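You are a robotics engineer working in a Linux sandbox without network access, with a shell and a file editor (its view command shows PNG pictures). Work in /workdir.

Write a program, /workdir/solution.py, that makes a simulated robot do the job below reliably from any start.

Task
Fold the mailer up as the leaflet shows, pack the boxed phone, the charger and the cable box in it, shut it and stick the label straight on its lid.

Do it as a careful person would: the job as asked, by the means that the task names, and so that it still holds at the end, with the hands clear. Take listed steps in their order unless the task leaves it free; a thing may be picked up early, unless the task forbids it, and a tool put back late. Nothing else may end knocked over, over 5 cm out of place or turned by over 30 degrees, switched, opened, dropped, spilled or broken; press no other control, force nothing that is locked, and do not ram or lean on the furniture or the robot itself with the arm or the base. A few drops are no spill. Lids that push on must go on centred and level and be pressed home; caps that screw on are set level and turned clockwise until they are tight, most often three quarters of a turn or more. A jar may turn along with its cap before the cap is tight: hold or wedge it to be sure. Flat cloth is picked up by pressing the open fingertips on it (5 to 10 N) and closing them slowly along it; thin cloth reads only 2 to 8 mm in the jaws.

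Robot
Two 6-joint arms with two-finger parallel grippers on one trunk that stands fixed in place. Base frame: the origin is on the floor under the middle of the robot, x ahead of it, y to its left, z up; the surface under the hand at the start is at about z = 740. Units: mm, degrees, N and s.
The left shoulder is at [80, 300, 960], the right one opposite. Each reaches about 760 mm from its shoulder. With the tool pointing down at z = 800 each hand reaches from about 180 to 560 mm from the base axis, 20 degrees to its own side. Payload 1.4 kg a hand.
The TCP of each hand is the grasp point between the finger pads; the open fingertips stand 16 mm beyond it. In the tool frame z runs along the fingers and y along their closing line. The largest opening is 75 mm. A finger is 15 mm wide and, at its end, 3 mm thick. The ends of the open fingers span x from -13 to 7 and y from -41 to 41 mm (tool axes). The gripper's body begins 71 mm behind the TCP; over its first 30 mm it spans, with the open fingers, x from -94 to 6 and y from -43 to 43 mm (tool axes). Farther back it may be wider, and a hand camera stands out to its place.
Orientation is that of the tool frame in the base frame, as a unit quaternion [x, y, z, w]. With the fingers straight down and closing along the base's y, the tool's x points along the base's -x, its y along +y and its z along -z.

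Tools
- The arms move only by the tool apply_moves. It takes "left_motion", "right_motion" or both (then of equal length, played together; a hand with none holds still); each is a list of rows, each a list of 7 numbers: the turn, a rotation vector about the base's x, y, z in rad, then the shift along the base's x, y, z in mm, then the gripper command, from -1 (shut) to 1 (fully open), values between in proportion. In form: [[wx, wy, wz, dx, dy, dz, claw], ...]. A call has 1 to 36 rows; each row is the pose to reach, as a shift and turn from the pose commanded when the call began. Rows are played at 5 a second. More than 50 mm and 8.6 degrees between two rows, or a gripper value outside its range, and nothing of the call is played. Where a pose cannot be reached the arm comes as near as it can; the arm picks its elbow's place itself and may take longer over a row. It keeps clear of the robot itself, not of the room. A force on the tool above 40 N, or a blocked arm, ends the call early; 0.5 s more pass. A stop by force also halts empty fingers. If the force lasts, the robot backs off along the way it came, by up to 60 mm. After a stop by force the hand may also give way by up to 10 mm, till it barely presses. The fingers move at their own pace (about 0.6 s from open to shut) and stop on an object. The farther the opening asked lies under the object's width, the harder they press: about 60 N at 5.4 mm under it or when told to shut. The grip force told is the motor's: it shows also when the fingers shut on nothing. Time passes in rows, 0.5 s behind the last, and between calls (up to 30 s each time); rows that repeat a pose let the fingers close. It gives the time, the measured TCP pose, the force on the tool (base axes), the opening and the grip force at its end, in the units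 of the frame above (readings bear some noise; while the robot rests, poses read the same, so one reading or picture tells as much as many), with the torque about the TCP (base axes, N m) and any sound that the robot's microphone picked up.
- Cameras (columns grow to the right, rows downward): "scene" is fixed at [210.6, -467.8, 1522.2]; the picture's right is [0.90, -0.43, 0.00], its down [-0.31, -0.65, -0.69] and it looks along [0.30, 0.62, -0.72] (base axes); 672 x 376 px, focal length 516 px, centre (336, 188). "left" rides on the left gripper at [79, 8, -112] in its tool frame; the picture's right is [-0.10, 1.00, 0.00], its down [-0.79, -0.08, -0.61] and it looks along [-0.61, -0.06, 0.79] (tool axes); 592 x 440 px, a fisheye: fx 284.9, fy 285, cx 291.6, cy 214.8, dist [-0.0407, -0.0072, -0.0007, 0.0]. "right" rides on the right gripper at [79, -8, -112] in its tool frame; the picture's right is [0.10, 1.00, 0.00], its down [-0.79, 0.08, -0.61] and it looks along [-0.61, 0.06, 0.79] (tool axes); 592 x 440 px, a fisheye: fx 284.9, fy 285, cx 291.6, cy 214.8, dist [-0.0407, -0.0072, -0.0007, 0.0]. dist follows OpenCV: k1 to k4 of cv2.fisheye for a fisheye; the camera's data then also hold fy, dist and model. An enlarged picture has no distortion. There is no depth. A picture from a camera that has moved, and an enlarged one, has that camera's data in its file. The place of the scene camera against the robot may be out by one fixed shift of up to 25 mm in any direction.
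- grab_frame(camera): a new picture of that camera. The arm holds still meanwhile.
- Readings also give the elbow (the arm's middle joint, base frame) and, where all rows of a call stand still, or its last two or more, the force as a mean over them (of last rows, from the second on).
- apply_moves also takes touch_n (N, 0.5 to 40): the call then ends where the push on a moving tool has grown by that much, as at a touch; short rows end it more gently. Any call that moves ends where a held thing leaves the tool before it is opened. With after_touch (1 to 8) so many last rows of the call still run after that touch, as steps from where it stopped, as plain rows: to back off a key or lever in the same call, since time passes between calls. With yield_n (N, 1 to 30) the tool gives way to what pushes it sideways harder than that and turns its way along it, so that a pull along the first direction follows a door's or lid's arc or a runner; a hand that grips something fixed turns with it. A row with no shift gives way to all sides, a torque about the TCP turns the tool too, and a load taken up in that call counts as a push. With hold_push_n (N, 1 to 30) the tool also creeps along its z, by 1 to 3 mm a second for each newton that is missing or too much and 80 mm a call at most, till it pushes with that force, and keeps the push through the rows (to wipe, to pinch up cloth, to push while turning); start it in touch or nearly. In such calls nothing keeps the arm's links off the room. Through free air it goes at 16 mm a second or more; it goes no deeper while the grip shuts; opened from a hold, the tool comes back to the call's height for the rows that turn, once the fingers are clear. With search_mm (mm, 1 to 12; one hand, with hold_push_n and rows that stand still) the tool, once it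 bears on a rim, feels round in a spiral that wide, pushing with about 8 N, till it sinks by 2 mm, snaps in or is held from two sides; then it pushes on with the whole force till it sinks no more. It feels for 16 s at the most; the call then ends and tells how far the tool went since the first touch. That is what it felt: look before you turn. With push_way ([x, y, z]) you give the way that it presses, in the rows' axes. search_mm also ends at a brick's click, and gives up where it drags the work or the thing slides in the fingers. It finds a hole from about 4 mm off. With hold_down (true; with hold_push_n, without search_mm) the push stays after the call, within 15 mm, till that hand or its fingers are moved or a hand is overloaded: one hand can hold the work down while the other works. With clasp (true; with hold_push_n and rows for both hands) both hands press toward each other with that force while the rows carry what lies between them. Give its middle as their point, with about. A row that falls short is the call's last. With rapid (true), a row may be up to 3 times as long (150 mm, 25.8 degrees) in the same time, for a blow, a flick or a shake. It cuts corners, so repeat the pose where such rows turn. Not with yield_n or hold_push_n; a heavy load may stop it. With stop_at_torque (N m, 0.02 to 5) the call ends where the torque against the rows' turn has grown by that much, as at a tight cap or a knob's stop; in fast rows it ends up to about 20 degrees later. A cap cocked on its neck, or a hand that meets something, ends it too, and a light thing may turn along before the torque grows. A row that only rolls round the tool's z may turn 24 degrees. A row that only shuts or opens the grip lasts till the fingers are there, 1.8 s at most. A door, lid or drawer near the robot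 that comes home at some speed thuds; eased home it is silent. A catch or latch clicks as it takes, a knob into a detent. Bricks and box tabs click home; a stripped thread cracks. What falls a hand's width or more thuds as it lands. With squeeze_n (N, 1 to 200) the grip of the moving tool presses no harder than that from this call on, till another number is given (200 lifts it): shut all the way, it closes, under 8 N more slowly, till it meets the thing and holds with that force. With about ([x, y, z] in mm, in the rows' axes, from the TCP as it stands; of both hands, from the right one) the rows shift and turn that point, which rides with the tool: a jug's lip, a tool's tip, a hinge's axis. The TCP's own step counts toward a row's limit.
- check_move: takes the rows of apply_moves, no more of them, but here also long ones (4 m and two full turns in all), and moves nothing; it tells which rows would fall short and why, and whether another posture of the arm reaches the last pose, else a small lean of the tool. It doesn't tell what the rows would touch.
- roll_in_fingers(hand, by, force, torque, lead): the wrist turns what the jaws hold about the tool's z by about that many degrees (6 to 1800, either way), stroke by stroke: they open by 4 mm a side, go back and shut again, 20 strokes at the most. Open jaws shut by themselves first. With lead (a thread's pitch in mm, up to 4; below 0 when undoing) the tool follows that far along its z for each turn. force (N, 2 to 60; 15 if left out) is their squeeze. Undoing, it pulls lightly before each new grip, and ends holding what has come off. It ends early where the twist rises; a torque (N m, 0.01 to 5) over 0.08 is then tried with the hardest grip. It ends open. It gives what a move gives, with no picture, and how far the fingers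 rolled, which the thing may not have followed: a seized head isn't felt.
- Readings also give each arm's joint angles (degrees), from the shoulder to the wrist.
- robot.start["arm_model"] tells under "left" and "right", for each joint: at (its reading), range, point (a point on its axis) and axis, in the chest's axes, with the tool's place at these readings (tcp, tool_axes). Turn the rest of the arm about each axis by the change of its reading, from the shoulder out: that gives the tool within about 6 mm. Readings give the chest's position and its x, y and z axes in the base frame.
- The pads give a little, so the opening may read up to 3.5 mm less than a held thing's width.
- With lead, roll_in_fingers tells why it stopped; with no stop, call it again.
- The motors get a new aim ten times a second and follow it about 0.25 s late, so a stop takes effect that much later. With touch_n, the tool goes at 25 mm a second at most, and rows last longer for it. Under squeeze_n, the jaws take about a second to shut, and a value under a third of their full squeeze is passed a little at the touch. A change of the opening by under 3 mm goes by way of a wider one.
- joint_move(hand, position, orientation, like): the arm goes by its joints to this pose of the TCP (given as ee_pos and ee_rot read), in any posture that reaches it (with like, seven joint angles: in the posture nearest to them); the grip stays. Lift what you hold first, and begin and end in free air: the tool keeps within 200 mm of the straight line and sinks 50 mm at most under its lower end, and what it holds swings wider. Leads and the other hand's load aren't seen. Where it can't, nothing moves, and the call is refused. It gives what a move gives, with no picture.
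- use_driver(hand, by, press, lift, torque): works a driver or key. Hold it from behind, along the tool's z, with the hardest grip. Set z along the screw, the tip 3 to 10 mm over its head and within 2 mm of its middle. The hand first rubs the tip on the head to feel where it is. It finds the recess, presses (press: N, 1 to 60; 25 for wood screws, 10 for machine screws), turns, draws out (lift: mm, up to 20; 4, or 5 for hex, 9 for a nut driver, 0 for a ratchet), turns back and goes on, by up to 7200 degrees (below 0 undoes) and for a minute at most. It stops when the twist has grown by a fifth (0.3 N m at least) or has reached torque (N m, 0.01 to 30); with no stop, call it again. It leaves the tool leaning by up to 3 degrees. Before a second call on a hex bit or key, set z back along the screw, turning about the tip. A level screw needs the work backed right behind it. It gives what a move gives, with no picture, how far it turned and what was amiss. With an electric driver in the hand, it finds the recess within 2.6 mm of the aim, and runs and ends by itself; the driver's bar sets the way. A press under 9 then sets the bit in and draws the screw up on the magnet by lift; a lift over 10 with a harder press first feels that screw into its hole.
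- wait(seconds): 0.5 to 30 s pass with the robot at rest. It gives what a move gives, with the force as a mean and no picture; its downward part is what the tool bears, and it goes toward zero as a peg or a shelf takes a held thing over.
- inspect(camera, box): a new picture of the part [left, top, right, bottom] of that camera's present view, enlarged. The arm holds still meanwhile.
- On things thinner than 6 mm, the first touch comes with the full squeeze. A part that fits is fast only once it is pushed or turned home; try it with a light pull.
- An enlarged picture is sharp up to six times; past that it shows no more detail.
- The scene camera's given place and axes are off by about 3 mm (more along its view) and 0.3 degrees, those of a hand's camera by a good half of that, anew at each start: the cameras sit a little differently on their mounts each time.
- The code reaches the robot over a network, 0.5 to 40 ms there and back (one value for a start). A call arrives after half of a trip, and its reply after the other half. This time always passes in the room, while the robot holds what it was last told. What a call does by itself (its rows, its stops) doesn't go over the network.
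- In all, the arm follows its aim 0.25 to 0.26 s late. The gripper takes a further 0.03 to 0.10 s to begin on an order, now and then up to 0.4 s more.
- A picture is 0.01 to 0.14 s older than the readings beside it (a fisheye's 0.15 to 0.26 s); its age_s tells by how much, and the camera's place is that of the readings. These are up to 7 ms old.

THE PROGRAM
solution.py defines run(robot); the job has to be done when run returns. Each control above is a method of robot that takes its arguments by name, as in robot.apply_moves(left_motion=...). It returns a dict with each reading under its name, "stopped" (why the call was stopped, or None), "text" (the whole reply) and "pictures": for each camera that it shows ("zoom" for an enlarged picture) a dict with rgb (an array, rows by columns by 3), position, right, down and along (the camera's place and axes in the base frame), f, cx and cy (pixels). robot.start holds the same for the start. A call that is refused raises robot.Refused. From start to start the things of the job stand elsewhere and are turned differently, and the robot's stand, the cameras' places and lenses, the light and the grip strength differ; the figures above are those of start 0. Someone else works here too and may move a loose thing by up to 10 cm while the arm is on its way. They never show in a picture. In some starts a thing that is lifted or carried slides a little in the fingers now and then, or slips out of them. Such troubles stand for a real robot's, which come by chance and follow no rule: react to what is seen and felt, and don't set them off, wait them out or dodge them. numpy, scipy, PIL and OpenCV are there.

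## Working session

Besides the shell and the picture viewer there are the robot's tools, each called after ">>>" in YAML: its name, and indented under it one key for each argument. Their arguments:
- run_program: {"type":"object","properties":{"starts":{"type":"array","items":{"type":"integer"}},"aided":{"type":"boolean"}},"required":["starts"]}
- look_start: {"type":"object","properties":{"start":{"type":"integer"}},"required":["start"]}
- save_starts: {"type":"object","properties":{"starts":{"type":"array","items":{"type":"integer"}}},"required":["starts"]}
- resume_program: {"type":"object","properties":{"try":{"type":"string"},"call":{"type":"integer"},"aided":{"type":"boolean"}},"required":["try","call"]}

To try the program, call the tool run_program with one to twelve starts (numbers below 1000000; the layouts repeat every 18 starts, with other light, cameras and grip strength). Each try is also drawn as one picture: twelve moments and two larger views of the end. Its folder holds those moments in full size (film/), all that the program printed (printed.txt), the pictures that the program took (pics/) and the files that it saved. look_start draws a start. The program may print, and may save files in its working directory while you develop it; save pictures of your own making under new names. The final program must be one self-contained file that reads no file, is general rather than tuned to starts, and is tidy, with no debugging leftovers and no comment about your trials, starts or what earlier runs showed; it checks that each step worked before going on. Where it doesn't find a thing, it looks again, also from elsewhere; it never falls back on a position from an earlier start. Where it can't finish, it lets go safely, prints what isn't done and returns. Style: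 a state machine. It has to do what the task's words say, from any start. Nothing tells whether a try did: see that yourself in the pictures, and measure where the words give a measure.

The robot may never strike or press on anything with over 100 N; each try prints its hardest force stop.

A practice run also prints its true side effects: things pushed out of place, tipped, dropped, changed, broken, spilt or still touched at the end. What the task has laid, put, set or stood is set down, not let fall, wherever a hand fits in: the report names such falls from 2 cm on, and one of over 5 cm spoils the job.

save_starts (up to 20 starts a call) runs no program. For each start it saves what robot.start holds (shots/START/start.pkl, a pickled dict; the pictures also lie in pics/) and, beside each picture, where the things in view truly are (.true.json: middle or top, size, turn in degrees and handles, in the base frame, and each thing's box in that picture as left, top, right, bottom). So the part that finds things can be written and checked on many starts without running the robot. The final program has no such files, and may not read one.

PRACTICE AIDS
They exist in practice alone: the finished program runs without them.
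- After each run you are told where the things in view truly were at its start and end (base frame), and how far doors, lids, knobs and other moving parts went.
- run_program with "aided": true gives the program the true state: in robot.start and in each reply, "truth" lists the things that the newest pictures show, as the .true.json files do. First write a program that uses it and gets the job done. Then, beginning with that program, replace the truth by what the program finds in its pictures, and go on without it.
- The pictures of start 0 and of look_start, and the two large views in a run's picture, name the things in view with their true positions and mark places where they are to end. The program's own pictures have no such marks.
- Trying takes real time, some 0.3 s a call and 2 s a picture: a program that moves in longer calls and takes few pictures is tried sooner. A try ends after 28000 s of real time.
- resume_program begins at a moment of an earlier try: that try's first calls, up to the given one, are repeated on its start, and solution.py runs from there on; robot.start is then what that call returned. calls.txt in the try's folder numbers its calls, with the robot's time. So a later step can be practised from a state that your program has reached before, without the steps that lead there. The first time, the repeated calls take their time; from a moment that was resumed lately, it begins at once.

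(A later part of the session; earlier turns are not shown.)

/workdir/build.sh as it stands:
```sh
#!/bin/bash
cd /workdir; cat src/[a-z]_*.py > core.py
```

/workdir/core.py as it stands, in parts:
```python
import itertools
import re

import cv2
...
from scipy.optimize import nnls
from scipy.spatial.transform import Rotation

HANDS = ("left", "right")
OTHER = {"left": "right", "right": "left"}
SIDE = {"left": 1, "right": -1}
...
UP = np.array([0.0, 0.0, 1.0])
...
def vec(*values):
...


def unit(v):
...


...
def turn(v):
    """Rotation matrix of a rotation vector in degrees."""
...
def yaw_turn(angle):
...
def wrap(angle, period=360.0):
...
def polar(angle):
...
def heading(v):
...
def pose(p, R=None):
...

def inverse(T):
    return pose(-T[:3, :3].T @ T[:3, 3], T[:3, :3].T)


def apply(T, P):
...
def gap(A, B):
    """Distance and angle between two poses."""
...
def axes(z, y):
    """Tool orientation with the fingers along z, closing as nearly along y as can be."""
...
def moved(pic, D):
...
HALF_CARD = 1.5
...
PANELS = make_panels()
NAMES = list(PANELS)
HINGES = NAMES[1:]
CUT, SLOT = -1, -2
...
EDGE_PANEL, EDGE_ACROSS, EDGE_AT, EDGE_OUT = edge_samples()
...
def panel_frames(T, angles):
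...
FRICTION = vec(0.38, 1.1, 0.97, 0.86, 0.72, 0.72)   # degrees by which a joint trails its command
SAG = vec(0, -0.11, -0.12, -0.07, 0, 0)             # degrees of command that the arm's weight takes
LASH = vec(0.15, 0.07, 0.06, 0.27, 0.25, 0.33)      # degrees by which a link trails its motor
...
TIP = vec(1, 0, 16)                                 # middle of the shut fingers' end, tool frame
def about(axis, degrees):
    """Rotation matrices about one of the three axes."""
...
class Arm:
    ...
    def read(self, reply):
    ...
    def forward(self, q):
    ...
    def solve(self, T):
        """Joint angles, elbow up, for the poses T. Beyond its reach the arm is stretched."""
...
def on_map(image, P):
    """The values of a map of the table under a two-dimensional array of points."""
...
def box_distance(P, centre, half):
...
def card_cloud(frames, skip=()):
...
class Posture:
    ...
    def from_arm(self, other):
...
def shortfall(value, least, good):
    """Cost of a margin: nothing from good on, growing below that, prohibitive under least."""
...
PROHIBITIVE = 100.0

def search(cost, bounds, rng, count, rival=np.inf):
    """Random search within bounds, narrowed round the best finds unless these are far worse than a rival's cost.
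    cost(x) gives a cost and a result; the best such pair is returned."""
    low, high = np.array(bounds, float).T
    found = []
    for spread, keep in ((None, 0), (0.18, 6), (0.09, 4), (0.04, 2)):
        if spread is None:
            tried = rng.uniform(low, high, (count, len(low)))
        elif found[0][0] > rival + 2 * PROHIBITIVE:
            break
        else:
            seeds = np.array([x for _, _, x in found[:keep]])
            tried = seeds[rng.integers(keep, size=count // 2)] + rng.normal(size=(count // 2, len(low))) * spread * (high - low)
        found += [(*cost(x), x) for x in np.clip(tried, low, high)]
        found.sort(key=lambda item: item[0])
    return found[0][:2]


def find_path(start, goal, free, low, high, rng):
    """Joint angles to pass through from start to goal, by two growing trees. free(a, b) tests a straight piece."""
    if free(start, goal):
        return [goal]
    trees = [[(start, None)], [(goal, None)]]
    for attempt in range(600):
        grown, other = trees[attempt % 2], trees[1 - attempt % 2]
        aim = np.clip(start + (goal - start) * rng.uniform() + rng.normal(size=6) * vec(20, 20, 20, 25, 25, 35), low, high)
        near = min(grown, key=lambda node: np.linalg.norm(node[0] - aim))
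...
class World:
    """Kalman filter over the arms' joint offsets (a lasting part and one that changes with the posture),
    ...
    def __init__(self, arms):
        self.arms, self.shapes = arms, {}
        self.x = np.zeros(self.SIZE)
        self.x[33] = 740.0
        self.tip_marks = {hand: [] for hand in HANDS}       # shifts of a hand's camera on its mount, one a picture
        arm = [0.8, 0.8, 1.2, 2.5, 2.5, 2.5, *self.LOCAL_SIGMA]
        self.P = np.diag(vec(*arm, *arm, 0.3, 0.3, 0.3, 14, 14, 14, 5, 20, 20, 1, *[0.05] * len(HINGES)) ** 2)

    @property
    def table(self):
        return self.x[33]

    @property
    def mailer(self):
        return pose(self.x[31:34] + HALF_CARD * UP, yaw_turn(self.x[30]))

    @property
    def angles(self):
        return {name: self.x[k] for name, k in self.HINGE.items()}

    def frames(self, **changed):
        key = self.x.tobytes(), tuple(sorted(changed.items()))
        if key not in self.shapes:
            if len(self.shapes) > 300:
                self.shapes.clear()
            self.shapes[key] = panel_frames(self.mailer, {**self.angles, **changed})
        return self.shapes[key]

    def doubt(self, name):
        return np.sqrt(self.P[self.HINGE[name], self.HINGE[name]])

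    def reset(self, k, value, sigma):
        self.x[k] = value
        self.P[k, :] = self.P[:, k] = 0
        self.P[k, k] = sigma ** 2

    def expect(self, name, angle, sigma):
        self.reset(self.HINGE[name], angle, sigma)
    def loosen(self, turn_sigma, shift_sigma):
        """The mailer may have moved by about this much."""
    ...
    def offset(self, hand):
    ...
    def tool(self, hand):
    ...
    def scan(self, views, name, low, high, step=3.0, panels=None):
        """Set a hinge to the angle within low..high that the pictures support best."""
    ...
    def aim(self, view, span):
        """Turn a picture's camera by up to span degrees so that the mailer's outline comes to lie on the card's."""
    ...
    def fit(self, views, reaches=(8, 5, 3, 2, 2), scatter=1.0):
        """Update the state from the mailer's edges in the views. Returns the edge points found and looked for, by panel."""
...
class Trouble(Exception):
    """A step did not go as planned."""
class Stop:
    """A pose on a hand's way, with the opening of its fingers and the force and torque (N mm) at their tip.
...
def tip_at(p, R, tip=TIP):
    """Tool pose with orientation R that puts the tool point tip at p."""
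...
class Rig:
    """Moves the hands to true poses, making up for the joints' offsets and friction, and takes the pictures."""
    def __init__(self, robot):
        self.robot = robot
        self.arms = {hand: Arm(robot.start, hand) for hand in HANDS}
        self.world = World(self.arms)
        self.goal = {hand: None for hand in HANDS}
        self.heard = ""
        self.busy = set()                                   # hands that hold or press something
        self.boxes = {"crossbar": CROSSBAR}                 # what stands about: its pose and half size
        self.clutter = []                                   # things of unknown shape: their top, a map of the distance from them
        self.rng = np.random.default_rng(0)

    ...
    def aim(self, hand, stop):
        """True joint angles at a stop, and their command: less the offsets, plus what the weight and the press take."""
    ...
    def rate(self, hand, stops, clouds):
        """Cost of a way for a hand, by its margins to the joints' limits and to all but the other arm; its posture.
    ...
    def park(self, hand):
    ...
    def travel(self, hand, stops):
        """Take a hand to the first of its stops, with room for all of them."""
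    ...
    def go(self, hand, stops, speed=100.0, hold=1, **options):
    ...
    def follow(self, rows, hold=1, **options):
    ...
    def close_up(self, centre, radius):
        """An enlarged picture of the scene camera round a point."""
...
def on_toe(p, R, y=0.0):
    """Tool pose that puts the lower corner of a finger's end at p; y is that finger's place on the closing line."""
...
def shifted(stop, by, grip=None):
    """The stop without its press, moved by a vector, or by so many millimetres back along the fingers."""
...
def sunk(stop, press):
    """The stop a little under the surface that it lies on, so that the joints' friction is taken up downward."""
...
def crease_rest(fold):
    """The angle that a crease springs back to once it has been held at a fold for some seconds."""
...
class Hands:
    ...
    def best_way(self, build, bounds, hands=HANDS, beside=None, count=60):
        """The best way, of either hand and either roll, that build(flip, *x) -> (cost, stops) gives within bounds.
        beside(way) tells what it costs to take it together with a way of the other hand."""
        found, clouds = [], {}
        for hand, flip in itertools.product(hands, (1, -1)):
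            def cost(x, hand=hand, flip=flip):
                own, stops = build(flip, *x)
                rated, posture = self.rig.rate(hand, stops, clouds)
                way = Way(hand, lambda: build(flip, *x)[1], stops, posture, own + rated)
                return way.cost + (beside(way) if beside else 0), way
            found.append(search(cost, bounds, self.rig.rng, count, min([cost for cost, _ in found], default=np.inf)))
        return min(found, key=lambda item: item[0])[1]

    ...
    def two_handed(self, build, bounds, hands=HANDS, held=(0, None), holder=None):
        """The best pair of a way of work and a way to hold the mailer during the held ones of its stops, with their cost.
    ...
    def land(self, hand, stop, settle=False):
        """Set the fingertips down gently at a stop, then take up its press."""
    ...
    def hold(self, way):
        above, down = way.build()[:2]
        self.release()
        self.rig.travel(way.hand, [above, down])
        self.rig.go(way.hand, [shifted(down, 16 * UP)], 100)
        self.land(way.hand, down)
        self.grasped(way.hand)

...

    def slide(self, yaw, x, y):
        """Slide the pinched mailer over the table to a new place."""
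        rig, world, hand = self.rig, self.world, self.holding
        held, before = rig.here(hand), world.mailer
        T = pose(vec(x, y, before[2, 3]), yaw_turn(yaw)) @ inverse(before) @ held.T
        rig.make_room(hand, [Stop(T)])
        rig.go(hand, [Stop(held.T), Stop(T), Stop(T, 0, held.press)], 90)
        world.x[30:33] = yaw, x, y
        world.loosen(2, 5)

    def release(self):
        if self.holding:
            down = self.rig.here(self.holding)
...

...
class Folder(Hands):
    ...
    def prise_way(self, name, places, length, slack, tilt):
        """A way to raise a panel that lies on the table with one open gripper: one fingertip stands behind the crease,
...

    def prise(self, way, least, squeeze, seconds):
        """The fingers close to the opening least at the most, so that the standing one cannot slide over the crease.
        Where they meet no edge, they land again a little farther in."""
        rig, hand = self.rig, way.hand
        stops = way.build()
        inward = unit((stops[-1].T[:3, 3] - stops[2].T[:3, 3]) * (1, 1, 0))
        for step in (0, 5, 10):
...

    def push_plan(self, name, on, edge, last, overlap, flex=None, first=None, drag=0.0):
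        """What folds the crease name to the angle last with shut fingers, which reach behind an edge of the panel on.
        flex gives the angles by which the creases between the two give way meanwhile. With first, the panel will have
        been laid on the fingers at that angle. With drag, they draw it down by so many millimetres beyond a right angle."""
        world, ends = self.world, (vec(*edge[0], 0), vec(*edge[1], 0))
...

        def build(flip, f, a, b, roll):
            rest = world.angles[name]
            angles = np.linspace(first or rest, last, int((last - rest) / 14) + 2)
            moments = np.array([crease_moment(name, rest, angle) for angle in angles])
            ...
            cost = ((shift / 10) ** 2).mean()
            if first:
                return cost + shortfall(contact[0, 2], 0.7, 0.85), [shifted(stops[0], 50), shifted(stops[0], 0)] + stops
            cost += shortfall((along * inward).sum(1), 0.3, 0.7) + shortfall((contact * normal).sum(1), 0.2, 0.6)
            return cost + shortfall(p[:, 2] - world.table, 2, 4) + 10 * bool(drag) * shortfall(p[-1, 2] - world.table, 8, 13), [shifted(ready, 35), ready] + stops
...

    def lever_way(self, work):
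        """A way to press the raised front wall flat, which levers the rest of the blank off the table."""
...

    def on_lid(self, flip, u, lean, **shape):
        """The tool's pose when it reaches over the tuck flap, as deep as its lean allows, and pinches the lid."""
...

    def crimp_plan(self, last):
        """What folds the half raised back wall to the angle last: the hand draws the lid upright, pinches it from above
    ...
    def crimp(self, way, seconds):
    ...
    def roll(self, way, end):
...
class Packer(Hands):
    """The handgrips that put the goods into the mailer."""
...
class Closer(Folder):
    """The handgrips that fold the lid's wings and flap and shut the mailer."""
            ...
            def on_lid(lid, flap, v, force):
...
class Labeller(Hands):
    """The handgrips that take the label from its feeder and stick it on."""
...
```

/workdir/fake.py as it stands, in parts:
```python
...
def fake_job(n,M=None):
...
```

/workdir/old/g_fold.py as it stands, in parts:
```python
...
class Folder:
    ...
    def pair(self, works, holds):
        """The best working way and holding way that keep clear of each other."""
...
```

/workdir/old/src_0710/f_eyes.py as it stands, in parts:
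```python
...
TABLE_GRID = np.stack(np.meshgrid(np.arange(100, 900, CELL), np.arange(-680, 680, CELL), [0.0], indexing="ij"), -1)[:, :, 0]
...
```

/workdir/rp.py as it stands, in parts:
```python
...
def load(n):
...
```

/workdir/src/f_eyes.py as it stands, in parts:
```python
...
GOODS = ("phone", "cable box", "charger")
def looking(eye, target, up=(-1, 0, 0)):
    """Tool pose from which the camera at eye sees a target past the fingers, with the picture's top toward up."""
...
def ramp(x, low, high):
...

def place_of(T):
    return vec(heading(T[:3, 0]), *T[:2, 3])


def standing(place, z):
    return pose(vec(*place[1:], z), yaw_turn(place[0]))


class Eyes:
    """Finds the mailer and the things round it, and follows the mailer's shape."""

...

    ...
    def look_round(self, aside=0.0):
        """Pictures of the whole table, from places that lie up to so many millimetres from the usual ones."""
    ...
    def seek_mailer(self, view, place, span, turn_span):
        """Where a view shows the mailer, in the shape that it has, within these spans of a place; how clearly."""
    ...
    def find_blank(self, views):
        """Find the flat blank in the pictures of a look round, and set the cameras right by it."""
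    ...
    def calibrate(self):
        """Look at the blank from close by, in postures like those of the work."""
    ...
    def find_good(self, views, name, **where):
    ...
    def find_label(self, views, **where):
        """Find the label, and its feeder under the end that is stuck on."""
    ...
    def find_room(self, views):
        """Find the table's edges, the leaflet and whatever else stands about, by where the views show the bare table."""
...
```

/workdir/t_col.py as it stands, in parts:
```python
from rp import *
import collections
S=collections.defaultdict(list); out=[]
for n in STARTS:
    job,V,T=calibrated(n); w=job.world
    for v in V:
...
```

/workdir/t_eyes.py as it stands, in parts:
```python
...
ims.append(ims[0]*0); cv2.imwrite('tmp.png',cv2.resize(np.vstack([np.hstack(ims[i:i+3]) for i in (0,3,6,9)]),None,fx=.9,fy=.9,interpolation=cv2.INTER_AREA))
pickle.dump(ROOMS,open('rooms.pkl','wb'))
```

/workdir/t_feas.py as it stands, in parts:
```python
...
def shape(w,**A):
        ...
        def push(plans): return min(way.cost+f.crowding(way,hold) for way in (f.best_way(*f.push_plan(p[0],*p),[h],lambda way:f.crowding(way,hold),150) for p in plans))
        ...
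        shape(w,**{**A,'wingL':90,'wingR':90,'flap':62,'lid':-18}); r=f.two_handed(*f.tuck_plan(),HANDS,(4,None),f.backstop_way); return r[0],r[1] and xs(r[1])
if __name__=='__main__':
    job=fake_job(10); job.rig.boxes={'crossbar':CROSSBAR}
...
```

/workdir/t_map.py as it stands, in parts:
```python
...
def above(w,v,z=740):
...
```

```bash
cd /workdir
cat > ed.py <<'EOF'
def sub(f,a,b):
    f=f if '/' in f or f.endswith('.py') else [x for x in __import__('glob').glob('/workdir/src/*.py') if x.split('/')[-1].startswith(f+'_')][0]
    s=open(f).read(); assert s.count(a)==1,(f,s.count(a),a); open(f,'w').write(s.replace(a,b))
def cut(f,a,b,new=''):
    """replace from the start of a up to the start of b"""
    f=f if '/' in f or f.endswith('.py') else [x for x in __import__('glob').glob('/workdir/src/*.py') if x.split('/')[-1].startswith(f+'_')][0]
    s=open(f).read(); i=s.index(a); j=s.index(b,i+1) if b else len(s); open(f,'w').write(s[:i]+new+s[j:])
EOF
python - <<'EOF'
from ed import *
sub('a','from scipy.spatial','from scipy.sparse import csgraph, csr_matrix\nfrom scipy.spatial')
sub('a','import itertools\nimport re\n','import collections\nimport itertools\nimport re\n')
cut('f','def place_of(T):','class Eyes:')
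sub('a','def inverse(T):','''def place_of(T):
    """Yaw, x and y of a pose."""
    return vec(heading(T[:3, 0]), *T[:2, 3])


def standing(place, z):
    return pose(vec(*place[1:], z), yaw_turn(place[0]))


def inverse(T):''')
cut('d','    @property\n    def mailer(self):','    def doubt(','''    @property
    def place(self):
        return self.x[30:33].copy()

    @property
    def mailer(self):
        return standing(self.place, self.table + HALF_CARD)

    @property
    def angles(self):
        return {name: self.x[k] for name, k in self.HINGE.items()}

    def frames(self, place=None, **changed):
        """The panels' poses, if need be at another place or with other hinge angles."""
        key = self.x.tobytes(), place, tuple(sorted(changed.items()))
        if key not in self.shapes:
            if len(self.shapes) > 300:
                self.shapes.clear()
            self.shapes[key] = panel_frames(standing(place or self.place, self.table + HALF_CARD), {**self.angles, **changed})
        return self.shapes[key]

''')
cut('c','def search(','def find_path(','''def search(cost, bounds, rng, count, rival=np.inf, known=()):
    """Random search within bounds, beside points known from before, narrowed round the best finds unless these are far
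    worse than a rival's cost. cost(x) gives a cost and a result; the best such pair is returned, and its x."""
    low, high = np.array(bounds, float).T
    found = []
    for spread, keep in ((None, 0), (0.18, 6), (0.09, 4), (0.04, 2)):
        if spread is None:
            tried = np.array([*known, *rng.uniform(low, high, (count, len(low)))])
        elif found[0][0] > rival + 2 * PROHIBITIVE:
            break
        else:
            seeds = np.array([x for _, _, x in found[:keep]])
            tried = seeds[rng.integers(keep, size=count // 2)] + rng.normal(size=(count // 2, len(low))) * spread * (high - low)
        found += [(*cost(x), x) for x in np.clip(tried, low, high)]
        found.sort(key=lambda item: item[0])
    return found[0]


''')
sub('e','        self.rng =','        self.known = collections.defaultdict(list)          # what searches for ways have found before\n        self.rng =')
sub('g','''            found.append(search(cost, bounds, self.rig.rng, count, min([cost for cost, _ in found], default=np.inf)))
''','''            known = self.rig.known[build.__qualname__, hand, flip]
            found.append(search(cost, bounds, self.rig.rng, count, min([item[0] for item in found], default=np.inf), known[-8:]))
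            if found[-1][0] < PROHIBITIVE:
                known.append(found[-1][2])
''')
cut('g','    def slide(self','    def release(')
cut('g','    def lever_way(','    def on_lid(')
sub('g','def push_plan(self, name, on, edge, last, overlap, flex=None, first=None, drag=0.0):','def push_plan(self, name, on, edge, last, overlap, flex=None, drag=0.0):')
sub('g','''give way meanwhile. With first, the panel will have
        been laid on the fingers at that angle. With drag, they draw it down by so many millimetres beyond a right angle."""''','''give way meanwhile. With drag, the fingers
        draw the panel down by so many millimetres beyond a right angle."""''')
sub('g','np.linspace(first or rest, last','np.linspace(rest, last')
cut('g','            if first:\n','            cost += shortfall((along')
open('src/f_eyes.py','a').write('''
    def track(self, views, moved=(1, 3), **ranges):
        """Bring the mailer's place and shape up to date from views. It may have turned and shifted by about moved, and the
        hinges named lie within their ranges. If the views do not fit then, it is sought farther away."""
        world = self.world
        x, P = world.x.copy(), world.P.copy()
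        for span, turn_span in ((0, 0), (32, 8), (128, 40)):
            if span < 3 * moved[1] - 20:
                continue
            world.x, world.P = x.copy(), P.copy()
            for view in views:
                view.rest[:] = 0
            if span:
                world.x[30:33] = max((self.seek_mailer(view, world.place, span, turn_span) for view in views), key=lambda item: item[1])[0]
            world.loosen(*((2, 6) if span else moved))
            for name in HINGES:
                world.P[World.HINGE[name], World.HINGE[name]] += 1.5 ** 2 * (abs(world.angles[name]) > 5)
            if ranges:
                for name, (low, high) in ranges.items():
                    world.expect(name, np.clip(world.angles[name], low, high), (high - low) / 3)
                for name, (low, high) in ranges.items():
                    world.scan(views, name, low, high)
            found, sought = world.fit(views)
            if found.sum() > 0.55 * sought.sum():
                return
        world.x, world.P = x, P
        raise Trouble("the mailer is not where or as it should be")

    def lookout(self, hand, target, distance=290.0):
        """Take a hand, with shut fingers, to where its camera has a good view of a point."""
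        rig, clouds, other = self.rig, {}, self.rig.posture(OTHER[hand])

        def cost(x):
            eye = target + distance * unit(vec(x[0], x[1] * SIDE[hand], 1))
            stop = Stop(looking(eye, target, polar(180 + x[2] * SIDE[hand])))
            rated, posture = rig.rate(hand, [stop], clouds)
            room = shortfall(posture.from_arm(other), 25, 60) * (1 if OTHER[hand] in rig.busy else 0.03)
            return rated + room + ((x[0] + 0.4) / 0.3) ** 2 + ((x[1] - 0.6) / 0.3) ** 2 + (x[2] / 50) ** 2, stop
        rated, stop, _ = search(cost, [(-0.8, 0.3), (-0.2, 1.2), (-80, 40)], rig.rng, 24)
        if rated >= PROHIBITIVE:
            raise Trouble(f"the {hand} hand finds no place to look from")
        rig.travel(hand, [stop])
        return rig.view(hand)

    def review(self, hand, moved=(3, 10), **ranges):
        """Look at the whole mailer with a hand's camera and the scene camera."""
        target = apply(self.world.mailer, (0, 70, 40))
        self.track([self.lookout(hand, target), self.rig.close_up(target, 190)], moved, **ranges)
''')
EOF
cat > src/k_move.py <<'EOF'

# ---------------------------------------------------------------- finding room for the work

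class Mover(Hands):
    """Slides the mailer over the table, to where the next piece of work can be reached and has room."""

    STEPS = vec(10, 15, 15)                                 # between the places that are tried: yaw, x, y
    PRESS = 9.0

    def __init__(self, rig, eyes):
        super().__init__(rig)
        self.eyes = eyes

    def distances(self, names):
        """A map of how far the things named are from what slides over the table."""
        gaps = [np.full(TABLE_GRID.shape[:2], 999.0)]
        for G, half in (self.rig.boxes[name] for name in names if name in self.rig.boxes):
            gaps += [box_distance(apply(inverse(G), TABLE_GRID + (self.world.table + z) * UP), 0, half) for z in (10, 40, 75)]
        return np.min(gaps, 0).astype(np.float32)

    def hindrance(self, places, loose, room):
        """For each of the places, how much harder it is to pass than bare table, and what it lacks of room for the hands
        at the points room. The loose goods can be pushed aside, if it must be."""
        world, (near, left) = self.world, self.eyes.table_edges
        hard = np.min([self.distances(("feeder", "label", "leaflet"))] + [gaps for _, gaps in self.rig.clutter], 0)
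        soft = self.distances(loose)
        frames = panel_frames(np.eye(4), world.angles)
        rim = np.concatenate([apply(frames[name], EDGE_AT[(EDGE_PANEL == k) & (EDGE_ACROSS != SLOT)][::4]) for k, name in enumerate(NAMES)])
        turns, shifts = about(2, places[:, 0]).astype(np.float32), np.insert(places[:, None, 1:], 2, 0, -1).astype(np.float32)
        P, beside = (np.float32(points) @ turns.transpose(0, 2, 1) + shifts for points in (rim, room))
        low = rim[:, 2] < 30
        from_hard, from_soft = on_map(hard, P).min(1), on_map(soft, P[:, low]).min(1)
        overhang = np.maximum(near - P[:, low, 0].min(1), P[:, low, 1].max(1) - left)
        footing = np.minimum(np.minimum(places[:, 1], P[..., 0].mean(1)) - near, left - places[:, 2] - 60)
        crossbar = (P[..., 0] - np.where(rim[:, 2] > 50, 170, 105)).min(1)
        passing = 12 * ramp(from_hard, 28, 4) ** 2 + 20 * np.maximum(4 - from_hard, 0) + 5 * ramp(from_soft, 14, 2) + 0.3 * np.maximum(-from_soft, 0)
        passing += ramp(overhang, 20, 120) + 200 * ramp(footing, 45, 15) ** 2 + 200 * ramp(crossbar, 15, -10) ** 2
        return passing, 12 * ramp(on_map(hard, beside).min(1), 40, -10) + 4 * ramp(on_map(soft, beside).min(1), 25, 0)

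    def routes(self, unfit, loose, room):
        """Ways over the table, the best first, to places that differ. unfit(yaw, x, y) tells how ill places suit the work."""
        here = self.world.place
        lines = [here[k] + step * np.arange(np.ceil((low - here[k]) / step), (high - here[k]) / step)
                 for k, (step, low, high) in enumerate(zip(self.STEPS, (here[0] - 180, min(215, here[1]), min(-225, here[2])),
                                                           (here[0] + 179, max(570, here[1] + 1), max(225, here[2] + 1))))]
        places = np.stack(np.meshgrid(*lines, indexing="ij"), -1)
        index, places = np.arange(places[..., 0].size).reshape(places.shape[:3]), places.reshape(-1, 3)
        passing, lack = self.hindrance(places, loose, room)
        links = []
        for step in list(itertools.product((-1, 0, 1), repeat=3))[14:]:
            inner = tuple(slice(max(-s, 0), n - max(s, 0)) for s, n in zip(step[1:], index.shape[1:]))
            a, b = (grid[(slice(None), *inner)].ravel() for grid in (index, np.roll(index, np.negative(step), (0, 1, 2))))
            links.append((a, b, np.linalg.norm(step * vec(0.2, 0.12, 0.12)) * (1 + (passing[a] + passing[b]) / 2)))
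        a, b, length = map(np.concatenate, zip(*links))
        start = np.argmin(np.abs(places - here).sum(1))
        effort, before = csgraph.dijkstra(csr_matrix((length, (a, b)), (len(places),) * 2), False, start, True)
        cost = effort + passing + lack + unfit(wrap(places[:, 0]), *places[:, 1:].T) + 2.5 * (effort > 0)
        while cost.min() < 250:
            path = [np.argmin(cost)]
            while path[-1] != start:
                path.append(before[path[-1]])
            route = places[path[::-1]]
            route[:, 0] = np.unwrap(route[:, 0], period=360)
            yield route
            off = places - route[-1]
            cost[np.hypot(wrap(off[:, 0]) / 25, np.linalg.norm(off[:, 1:], axis=1) / (40 if len(route) > 1 else 10)) < 1] = np.inf

    def sliding_way(self, route):
        """A way to take the mailer along a route: by open fingertips pressed on its base or, once its walls stand, pinched by the front one."""
        world, walled = self.world, self.world.angles["front"] > 75

        def build(flip, u, v, roll, lean):
            if walled:
                F = inverse(world.mailer) @ world.frames()["front"]
                L, wide, grip, touch = F @ tip_at(vec(0.7 * u, -92, 0), axes((np.tan(np.radians(lean)), 1, 0), flip * UP)), 28, 0, ("front",)
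                own = (u / 60) ** 2
            else:
                L = on_toe(vec(u, v, HALF_CARD), yaw_turn(roll) @ turn((0, lean, 0)) @ axes(-UP, (0, flip, 0)))
                wide, grip, touch = 64, 64, ("base", *(name for name in HINGES if PANELS[name]["parent"] == "base" and world.angles[name] < 5))
                own = shortfall((88, 55) - np.abs(apply(L, [(1, y, 16) for y in (-34, 34)])[:, :2]), 0, 10) + (u * u + v * v) / 5000
            places = [world.place, *route[2:-1:2], route[-1]]
            stops = [Stop(standing(place, world.table + HALF_CARD) @ L, grip, shape={"place": tuple(place)}, touch=touch) for place in places]
            own += shortfall([apply(stop.T, TIP)[0] - self.eyes.table_edges[0] for stop in stops], 0, 45) * (not walled)
            return own + (lean / 25) ** 2, [shifted(stops[0], 55, wide)] + stops + [shifted(stops[-1], 55, wide)]
        return self.best_way(build, [(-60, 60), (-40, 40), (-90, 90), (-35, 35)], count=30)

    def slide(self, route):
        """Take the mailer along as much of a route as one grip can."""
        rig, world = self.rig, self.world
        route = route[:14]
        while (way := self.sliding_way(route)).cost >= 40:
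            if len(route) <= 2:
                raise Trouble("the mailer cannot be slid from where it is")
            route = route[:max(2, 2 * len(route) // 3)]
        rig.travel(way.hand, way.stops)
        self.eyes.track([rig.view(way.hand)])
        above, first, *stops, clear = way.build()
        down = -self.PRESS * UP
        if first.grip:
            self.land(way.hand, Stop(first.T, first.grip, down))
            pulls = [0.3 * self.PRESS * (b.T[:3, 3] - a.T[:3, 3]) / max(gap(a.T, b.T)[0], 0.7 * gap(a.T, b.T)[1]) for a, b in zip([first] + stops, stops)]
            rig.go(way.hand, [sunk(stop, down + pull) for stop, pull in zip(stops, pulls)], 70, 2)
            rig.go(way.hand, [shifted(stops[-1], 0), shifted(stops[-1], 8 * UP)], 25)
        else:
            rig.go(way.hand, [shifted(first, 0, above.grip)], 80)
            rig.follow({way.hand: [first]}, 5)
            rig.go(way.hand, stops, 80)
            rig.follow({way.hand: [shifted(stops[-1], 0, clear.grip)]}, 3)
        rig.go(way.hand, [clear], 100)
        world.x[30:33] = route[-1]
        self.eyes.review(way.hand, (5, 15))
EOF
cat > src/z_job.py <<'EOF'

# ---------------------------------------------------------------- the job

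def on_bench(middle, spread):
    """How ill places suit work that wants the mailer square, lid away from the robot, about so far ahead."""
    return lambda yaw, x, y: (wrap(yaw + 90) / 7) ** 2 + ((x - middle) / spread) ** 2 + (y / 130) ** 2


def flap_at_hand(yaw, x, y):
    """How ill places suit the raising of the back wall by the flap."""
    flap_x, flap_y = x - 255 * np.sin(np.radians(yaw)), y + 255 * np.cos(np.radians(yaw))
    far = np.hypot(flap_x - 80, np.abs(flap_y) - 300)
    return (np.maximum(far - 480, 0) / 25) ** 2 + (np.maximum(310 - flap_x, 0) / 15) ** 2 + (np.maximum(x - 480, 0) / 30) ** 2


class Job:
    """The state machine. The state follows from how the mailer is seen to be; each state works, then looks."""

    TRIES = 4

    def __init__(self, robot):
        self.rig = Rig(robot)
        self.world = self.rig.world
        self.eyes = Eyes(self.rig)
        self.mover = Mover(self.rig, self.eyes)
        self.folder = Closer(self.rig)
        self.packer = Packer(self.rig)
        self.labeller = Labeller(self.rig)
        self.done = set()
        self.tries = collections.Counter()

    def state(self):
        angles = self.world.angles
        if "survey" not in self.done:
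            return ("survey",)
        if angles["back"] < 45:
            return ("raise_back",) if angles["flap"] > 7 or angles["back"] > 7 else ("lift_flap",)
        if angles["front"] < 9:
            return ("lift_front",)
        if "crimp" not in self.done:
            return ("crimp_back",)
        if angles["front"] < 77:
            return ("raise_front",)
        return None

    def step(self, name, *arguments):
        getattr(self, name)(*arguments)

    def run(self):
        while state := self.state():
            self.tries[state] += 1
            if self.tries[state] > self.TRIES:
                return
            self.step(*state)

    def arranged(self, plan, unfit, room):
        """Slide the mailer to where plan() gives a low cost, unless it is there; returns what else plan gives."""
        world, loose = self.world, [name for name in GOODS if name not in self.done]
        for _ in range(8):
            here, found = world.place, []
            for route in itertools.islice(self.mover.routes(unfit, loose, room), 7):
                world.x[30:33] = route[-1]
                cost, *ways = plan()
                world.x[30:33] = here
                found.append((cost + 3 * len(found), route, ways))
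                if min(item[0] for item in found) < 22 + 6 * len(found):
                    break
            cost, route, ways = min(found, key=lambda item: item[0], default=(np.inf, None, None))
            if cost >= PROHIBITIVE:
                raise Trouble("there is no place with room for this")
            if len(route) == 1:
                return ways
            self.mover.slide(route)
        raise Trouble("the mailer does not get to its place")

    def approach(self, way):
        """Take a hand to the start of its way, and look at the mailer from there."""
        before = self.world.mailer
        self.rig.travel(way.hand, way.stops)
        self.eyes.track([self.rig.view(way.hand)])
        if np.any(np.array(gap(before, self.world.mailer)) > (25, 8)):
            raise Trouble("the mailer has been moved")

    def survey(self):
        eyes = self.eyes
        views = eyes.look_round(50.0 * (self.tries["survey",] > 1))
        eyes.find_blank(views)
        eyes.calibrate()
        for view in views[:-1]:
            view.rest[:] = 0
            self.world.aim(view, 2)
        missing = [name for name in GOODS if not eyes.find_good(views, name) and name not in self.rig.boxes]
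        if not eyes.find_label(views) and "label" not in self.rig.boxes:
            missing.append("label")
        eyes.find_room(views)
        if missing:
            raise Trouble("not found: " + ", ".join(missing))
        self.done.add("survey")

    def lift(self, name, plan):
        """Prise a panel up a little, so that a finger gets under its edge."""
        for tilt in (15, 38)[int(self.world.angles[name] > 3):]:
            way = plan(tilt)
            if way.cost >= PROHIBITIVE:
                raise Trouble(f"the {name} is out of reach")
            self.approach(way)
            self.folder.prise(way, name, 2 if tilt < 20 else 5)
            self.world.expect(name, crease_rest(1.05 * tilt) + 2, 4)
            self.world.loosen(2, 7)
        self.eyes.review(way.hand, **{name: (0, 30)})

    def back_plan(self):
        folder, pairs = self.folder, []
        for edge in (((80, 256), (74, 274)), ((-80, 256), (-74, 274)), ((-55, 280), (55, 280))):
            pairs.append(folder.two_handed(*folder.push_plan("back", "flap", edge, 118, 24, {"lid": 12, "flap": 6})))
            if pairs[-1][0] < 12:
                break
        return min(pairs, key=lambda pair: pair[0])

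    def lift_flap(self):
        def prising(tilt):
            return self.folder.prise_way("flap", [(-50, 50)], 51.7, 5, tilt)

        def plan():
            cost, flap = prising(38).cost, self.world.angles["flap"]
            if cost < PROHIBITIVE:
                self.world.x[World.HINGE["flap"]] = 15
                cost += self.back_plan()[0]
                self.world.x[World.HINGE["flap"]] = flap
            return (cost,)
        self.arranged(plan, flap_at_hand, [(0, 290, 0)])
        self.lift("flap", prising)

    def push_held(self, name, work, hold, seconds):
        self.approach(hold)
        self.folder.hold(hold)
        self.approach(work)
        self.folder.push(work, name, seconds)
        self.folder.release()

    def raise_back(self):
        work, hold = self.arranged(self.back_plan, flap_at_hand, [(0, 290, 0)])
        self.push_held("back", work, hold, 5)
        self.eyes.review(work.hand, back=(0, 90), lid=(-6, 30), flap=(0, 45))

    def lift_front(self):
        def prising(tilt):
            return self.folder.prise_way("front", [(-80, -22), (22, 80)], 58.8, 5, tilt)
        self.arranged(lambda: (prising(38).cost,), on_bench(385, 16), [(0, -120, 0)])
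        self.lift("front", prising)

    def crimp_back(self):
        folder = self.folder
        work, hold = self.arranged(lambda: folder.two_handed(*folder.crimp_plan(146), held=(0, 5)), on_bench(380, 22), [(0, 150, 0)])
        self.approach(hold)
        folder.hold(hold)
        self.approach(work)
        folder.crimp(work, 8)
        self.eyes.review(work.hand, back=(60, 96), lid=(-33, 21), flap=(-6, 30))
        if self.world.angles["back"] > 79:
            self.done.add("crimp")

    def raise_front(self):
        def plan():
            pairs = []
            for hand, s in SIDE.items():
                pairs.append(self.folder.two_handed(*self.folder.push_plan("front", "front", ((50 * s, -116.3), (35 * s, -116.3)), 147, 15), [hand]))
                if pairs[-1][0] < 12:
                    break
            return min(pairs, key=lambda pair: pair[0])
        work, hold = self.arranged(plan, on_bench(390, 20), [(0, -140, 0)])
        self.push_held("front", work, hold, 8)
        self.eyes.review(work.hand, front=(0, 99))
EOF
python - <<'EOF'
from ed import *
sub('g','''    def prise(self, way, least, squeeze, seconds):
        """The fingers close to the opening least at the most, so that the standing one cannot slide over the crease.
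        Where they meet no edge, they land again a little farther in."""
        rig, hand = self.rig, way.hand
        stops = way.build()
''','''    def prise(self, way, name, seconds):
        """The fingers close only so far that the standing one cannot slide over the crease.
        Where they meet no edge, they land again a little farther in."""
        rig, hand = self.rig, way.hand
        stops = way.build()
        least, squeeze = stops[-1].grip - 14, 15 if name == "front" else 12
''')
sub('g','''        self.release()
        self.rig.travel(way.hand, [above, down])
        self.rig.go(way.hand, [shifted(down, 16 * UP)], 100)''','''        self.rig.go(way.hand, [shifted(down, 16 * UP)], 100)''')
EOF
./build.sh; cat > t_job.py <<'EOF'
"""kinematic run of the whole state machine on layouts: python t_job.py 0,1,2 [last state]"""
from fake import *
import sys,traceback
ROOMS=pickle.load(open('rooms.pkl','rb'))
def sim_job(n):
    job=fake_job(n); rig=job.rig; w=job.world; e=job.eyes; flat=card_cloud(w.frames())
    e.table_edges=(flat[:,0].min()+8,max(rig.boxes[g][0][1,3] for g in GOODS)+50)
    if n in ROOMS: _,boxes,rig.clutter,e.table_edges=ROOMS[n]; rig.boxes['leaflet']=boxes['leaflet']
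    else: rig.boxes['leaflet']=pose(vec(flat[:,0].max()+35,0,740),turn([0,-50,0]))@pose((190,0,-30)),vec(190,210,30)
    job.done.add('survey'); e.track=lambda *a,**k:None; rig.view=rig.close_up=lambda *a,**k:None; rig.settle=lambda *a,**k:0; rig.take=lambda r:None
    rig.robot.r.wait=lambda **k:{'text':'','stopped':None}; e.find_good=e.find_label=lambda *a,**k:True
    def send(rows,options):
        rig.rows=getattr(rig,'rows',0)+len(rows)+2.5
        for h,(c,g,way) in rows[-1].items():
            a=rig.arms[h]; a.command,a.grip,a.way,a.opening,a.squeeze=c,g,way,max(g,3*(h in rig.busy or 0)),10
            a.q=(a.solve(rig.goal[h].T)-w.offset(h)+LASH*way) if rig.goal[h] else c-SAG-FRICTION*way; a.reading=a.forward(a.q)
        rig.heard='click'
    rig.send=send
    for h in sorted(HANDS,key=lambda h:SIDE[h]*w.tool(h)[1,3]): rig.park(h)
    return job
def one(n):
    job=sim_job(n); w=job.world; out=[f'{n}:{w.place.astype(int)}']; real=job.step; slide=job.mover.slide; T0=time.process_time()
    def sl(route):
        slide(route); m=job.mover; P=card_cloud(w.frames()); P=P[P[:,2]<770]
        out.append(f'>{np.array([wrap(w.place[0]),*w.place[1:]]).astype(int)}'+''.join(f'!{g[:3]}' for g in GOODS if g not in job.done and any(box_distance(apply(inverse(job.rig.boxes[g][0]),card_cloud(w.frames(place=tuple(p)))),0,job.rig.boxes[g][1]).min()<1 for p in route[:14])))
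    job.mover.slide=sl
    def step(*s):
        t=time.process_time(); out.append(''.join(s)); real(*s); out.append(f'({time.process_time()-t:.0f})')
        if len(sys.argv)>2 and s[0]==sys.argv[2]: raise KeyboardInterrupt
    job.step=step
    try: job.run()
    except KeyboardInterrupt: pass
    except Exception as x: out.append('FAIL '+(str(x) if isinstance(x,Trouble) else traceback.format_exc()[-600:]))
    return ' '.join(' '.join(out).split()).replace('[ ','[')+f' cpu{time.process_time()-T0:.0f}'
if __name__=='__main__':
    from multiprocessing import Pool
    for o in Pool(2).imap(one,eval(sys.argv[1])): print(o,flush=True)
EOF
export OMP_NUM_THREADS=1 OPENBLAS_NUM_THREADS=1; timeout 560 python t_job.py "range(18)"
```

```text
0:[-88 318 59] lift_flap >[-78 288 74] (9) raise_back (4) lift_front >[-88 348 74] (4) crimp_back (2) raise_front (5) cpu24
1:[84 510 -60] lift_flap >[144 465 -30] (42) raise_back (13) lift_front >[-96 390 -75] (4) crimp_back (2) raise_front (5) cpu66
2:[-125 395 84] lift_flap >[-145 380 159] (14) raise_back (7) lift_front >[-105 395 114] (4) crimp_back >[-105 380 99] (6) raise_front >[-105 395 114] (10) cpu40
3:[-132 318 62] lift_flap (4) raise_back (4) lift_front >[-92 378 2] (4) crimp_back (2) raise_front (3) cpu17
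4:[-96 271 -47] lift_flap (7) raise_back (4) lift_front >[-76 376 -2] (4) crimp_back (2) raise_front (4) cpu22
5:[-56 356 -121] lift_flap >[-36 371 -106] (12) raise_back (6) lift_front >[-86 386 -91] (4) crimp_back (2) raise_front (4) cpu29
6:[-87 362 18] lift_flap >[-57 332 33] (12) raise_back (5) lift_front >[-87 377 33] (3) crimp_back (2) raise_front (15) cpu38
7:[-104 420 78] lift_flap >[-54 345 63] (11) raise_back (5) lift_front >[-94 390 33] (4) crimp_back (2) raise_front (3) cpu25
8:[-93 422 51] lift_flap >[-53 362 51] (11) raise_back (6) lift_front >[-93 392 51] (4) crimp_back (2) raise_front (6) cpu30
9:[69 514 127] lift_flap >[19 394 7] (8) raise_back (3) lift_front >[-91 379 67] (4) crimp_back (2) raise_front (3) cpu21
10:[-91 359 -2] lift_flap >[-121 314 -2] (20) raise_back (13) lift_front >[-91 389 -2] (3) crimp_back (2) raise_front (2) cpu40
11:[110 536 123] lift_flap >[110 551 108] (99) raise_back >[120 521 138] (38) lift_front >[-140 446 48] >[-90 386 33] (6) crimp_back (3) raise_front (8) cpu154
12:[-84 263 167] lift_flap >[-84 248 152] (22) raise_back (4) lift_front >[-84 383 92] (5) crimp_back (3) raise_front (2) cpu36
13:[-123 465 -72] lift_flap >[-163 480 -57] (8) raise_back (4) lift_front >[-93 390 -42] (4) crimp_back (3) raise_front (3) cpu21
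14:[14 352 -63] lift_flap (5) raise_back (5) lift_front >[-86 382 -18] (4) crimp_back (3) raise_front (7) cpu24
15:[-97 368 -25] lift_flap >[-127 338 -10] (13) raise_back (3) lift_front >[-87 383 -25] (4) crimp_back (3) raise_front (14) cpu36
16:[-100 467 133] lift_flap >[-180 482 208] (17) raise_back (6) lift_front >[-90 392 58] (6) crimp_back (3) raise_front (5) cpu37
17:[-114 272 4] lift_flap (6) raise_back (4) lift_front >[-94 377 -11] (4) crimp_back (3) raise_front (7) cpu23
```

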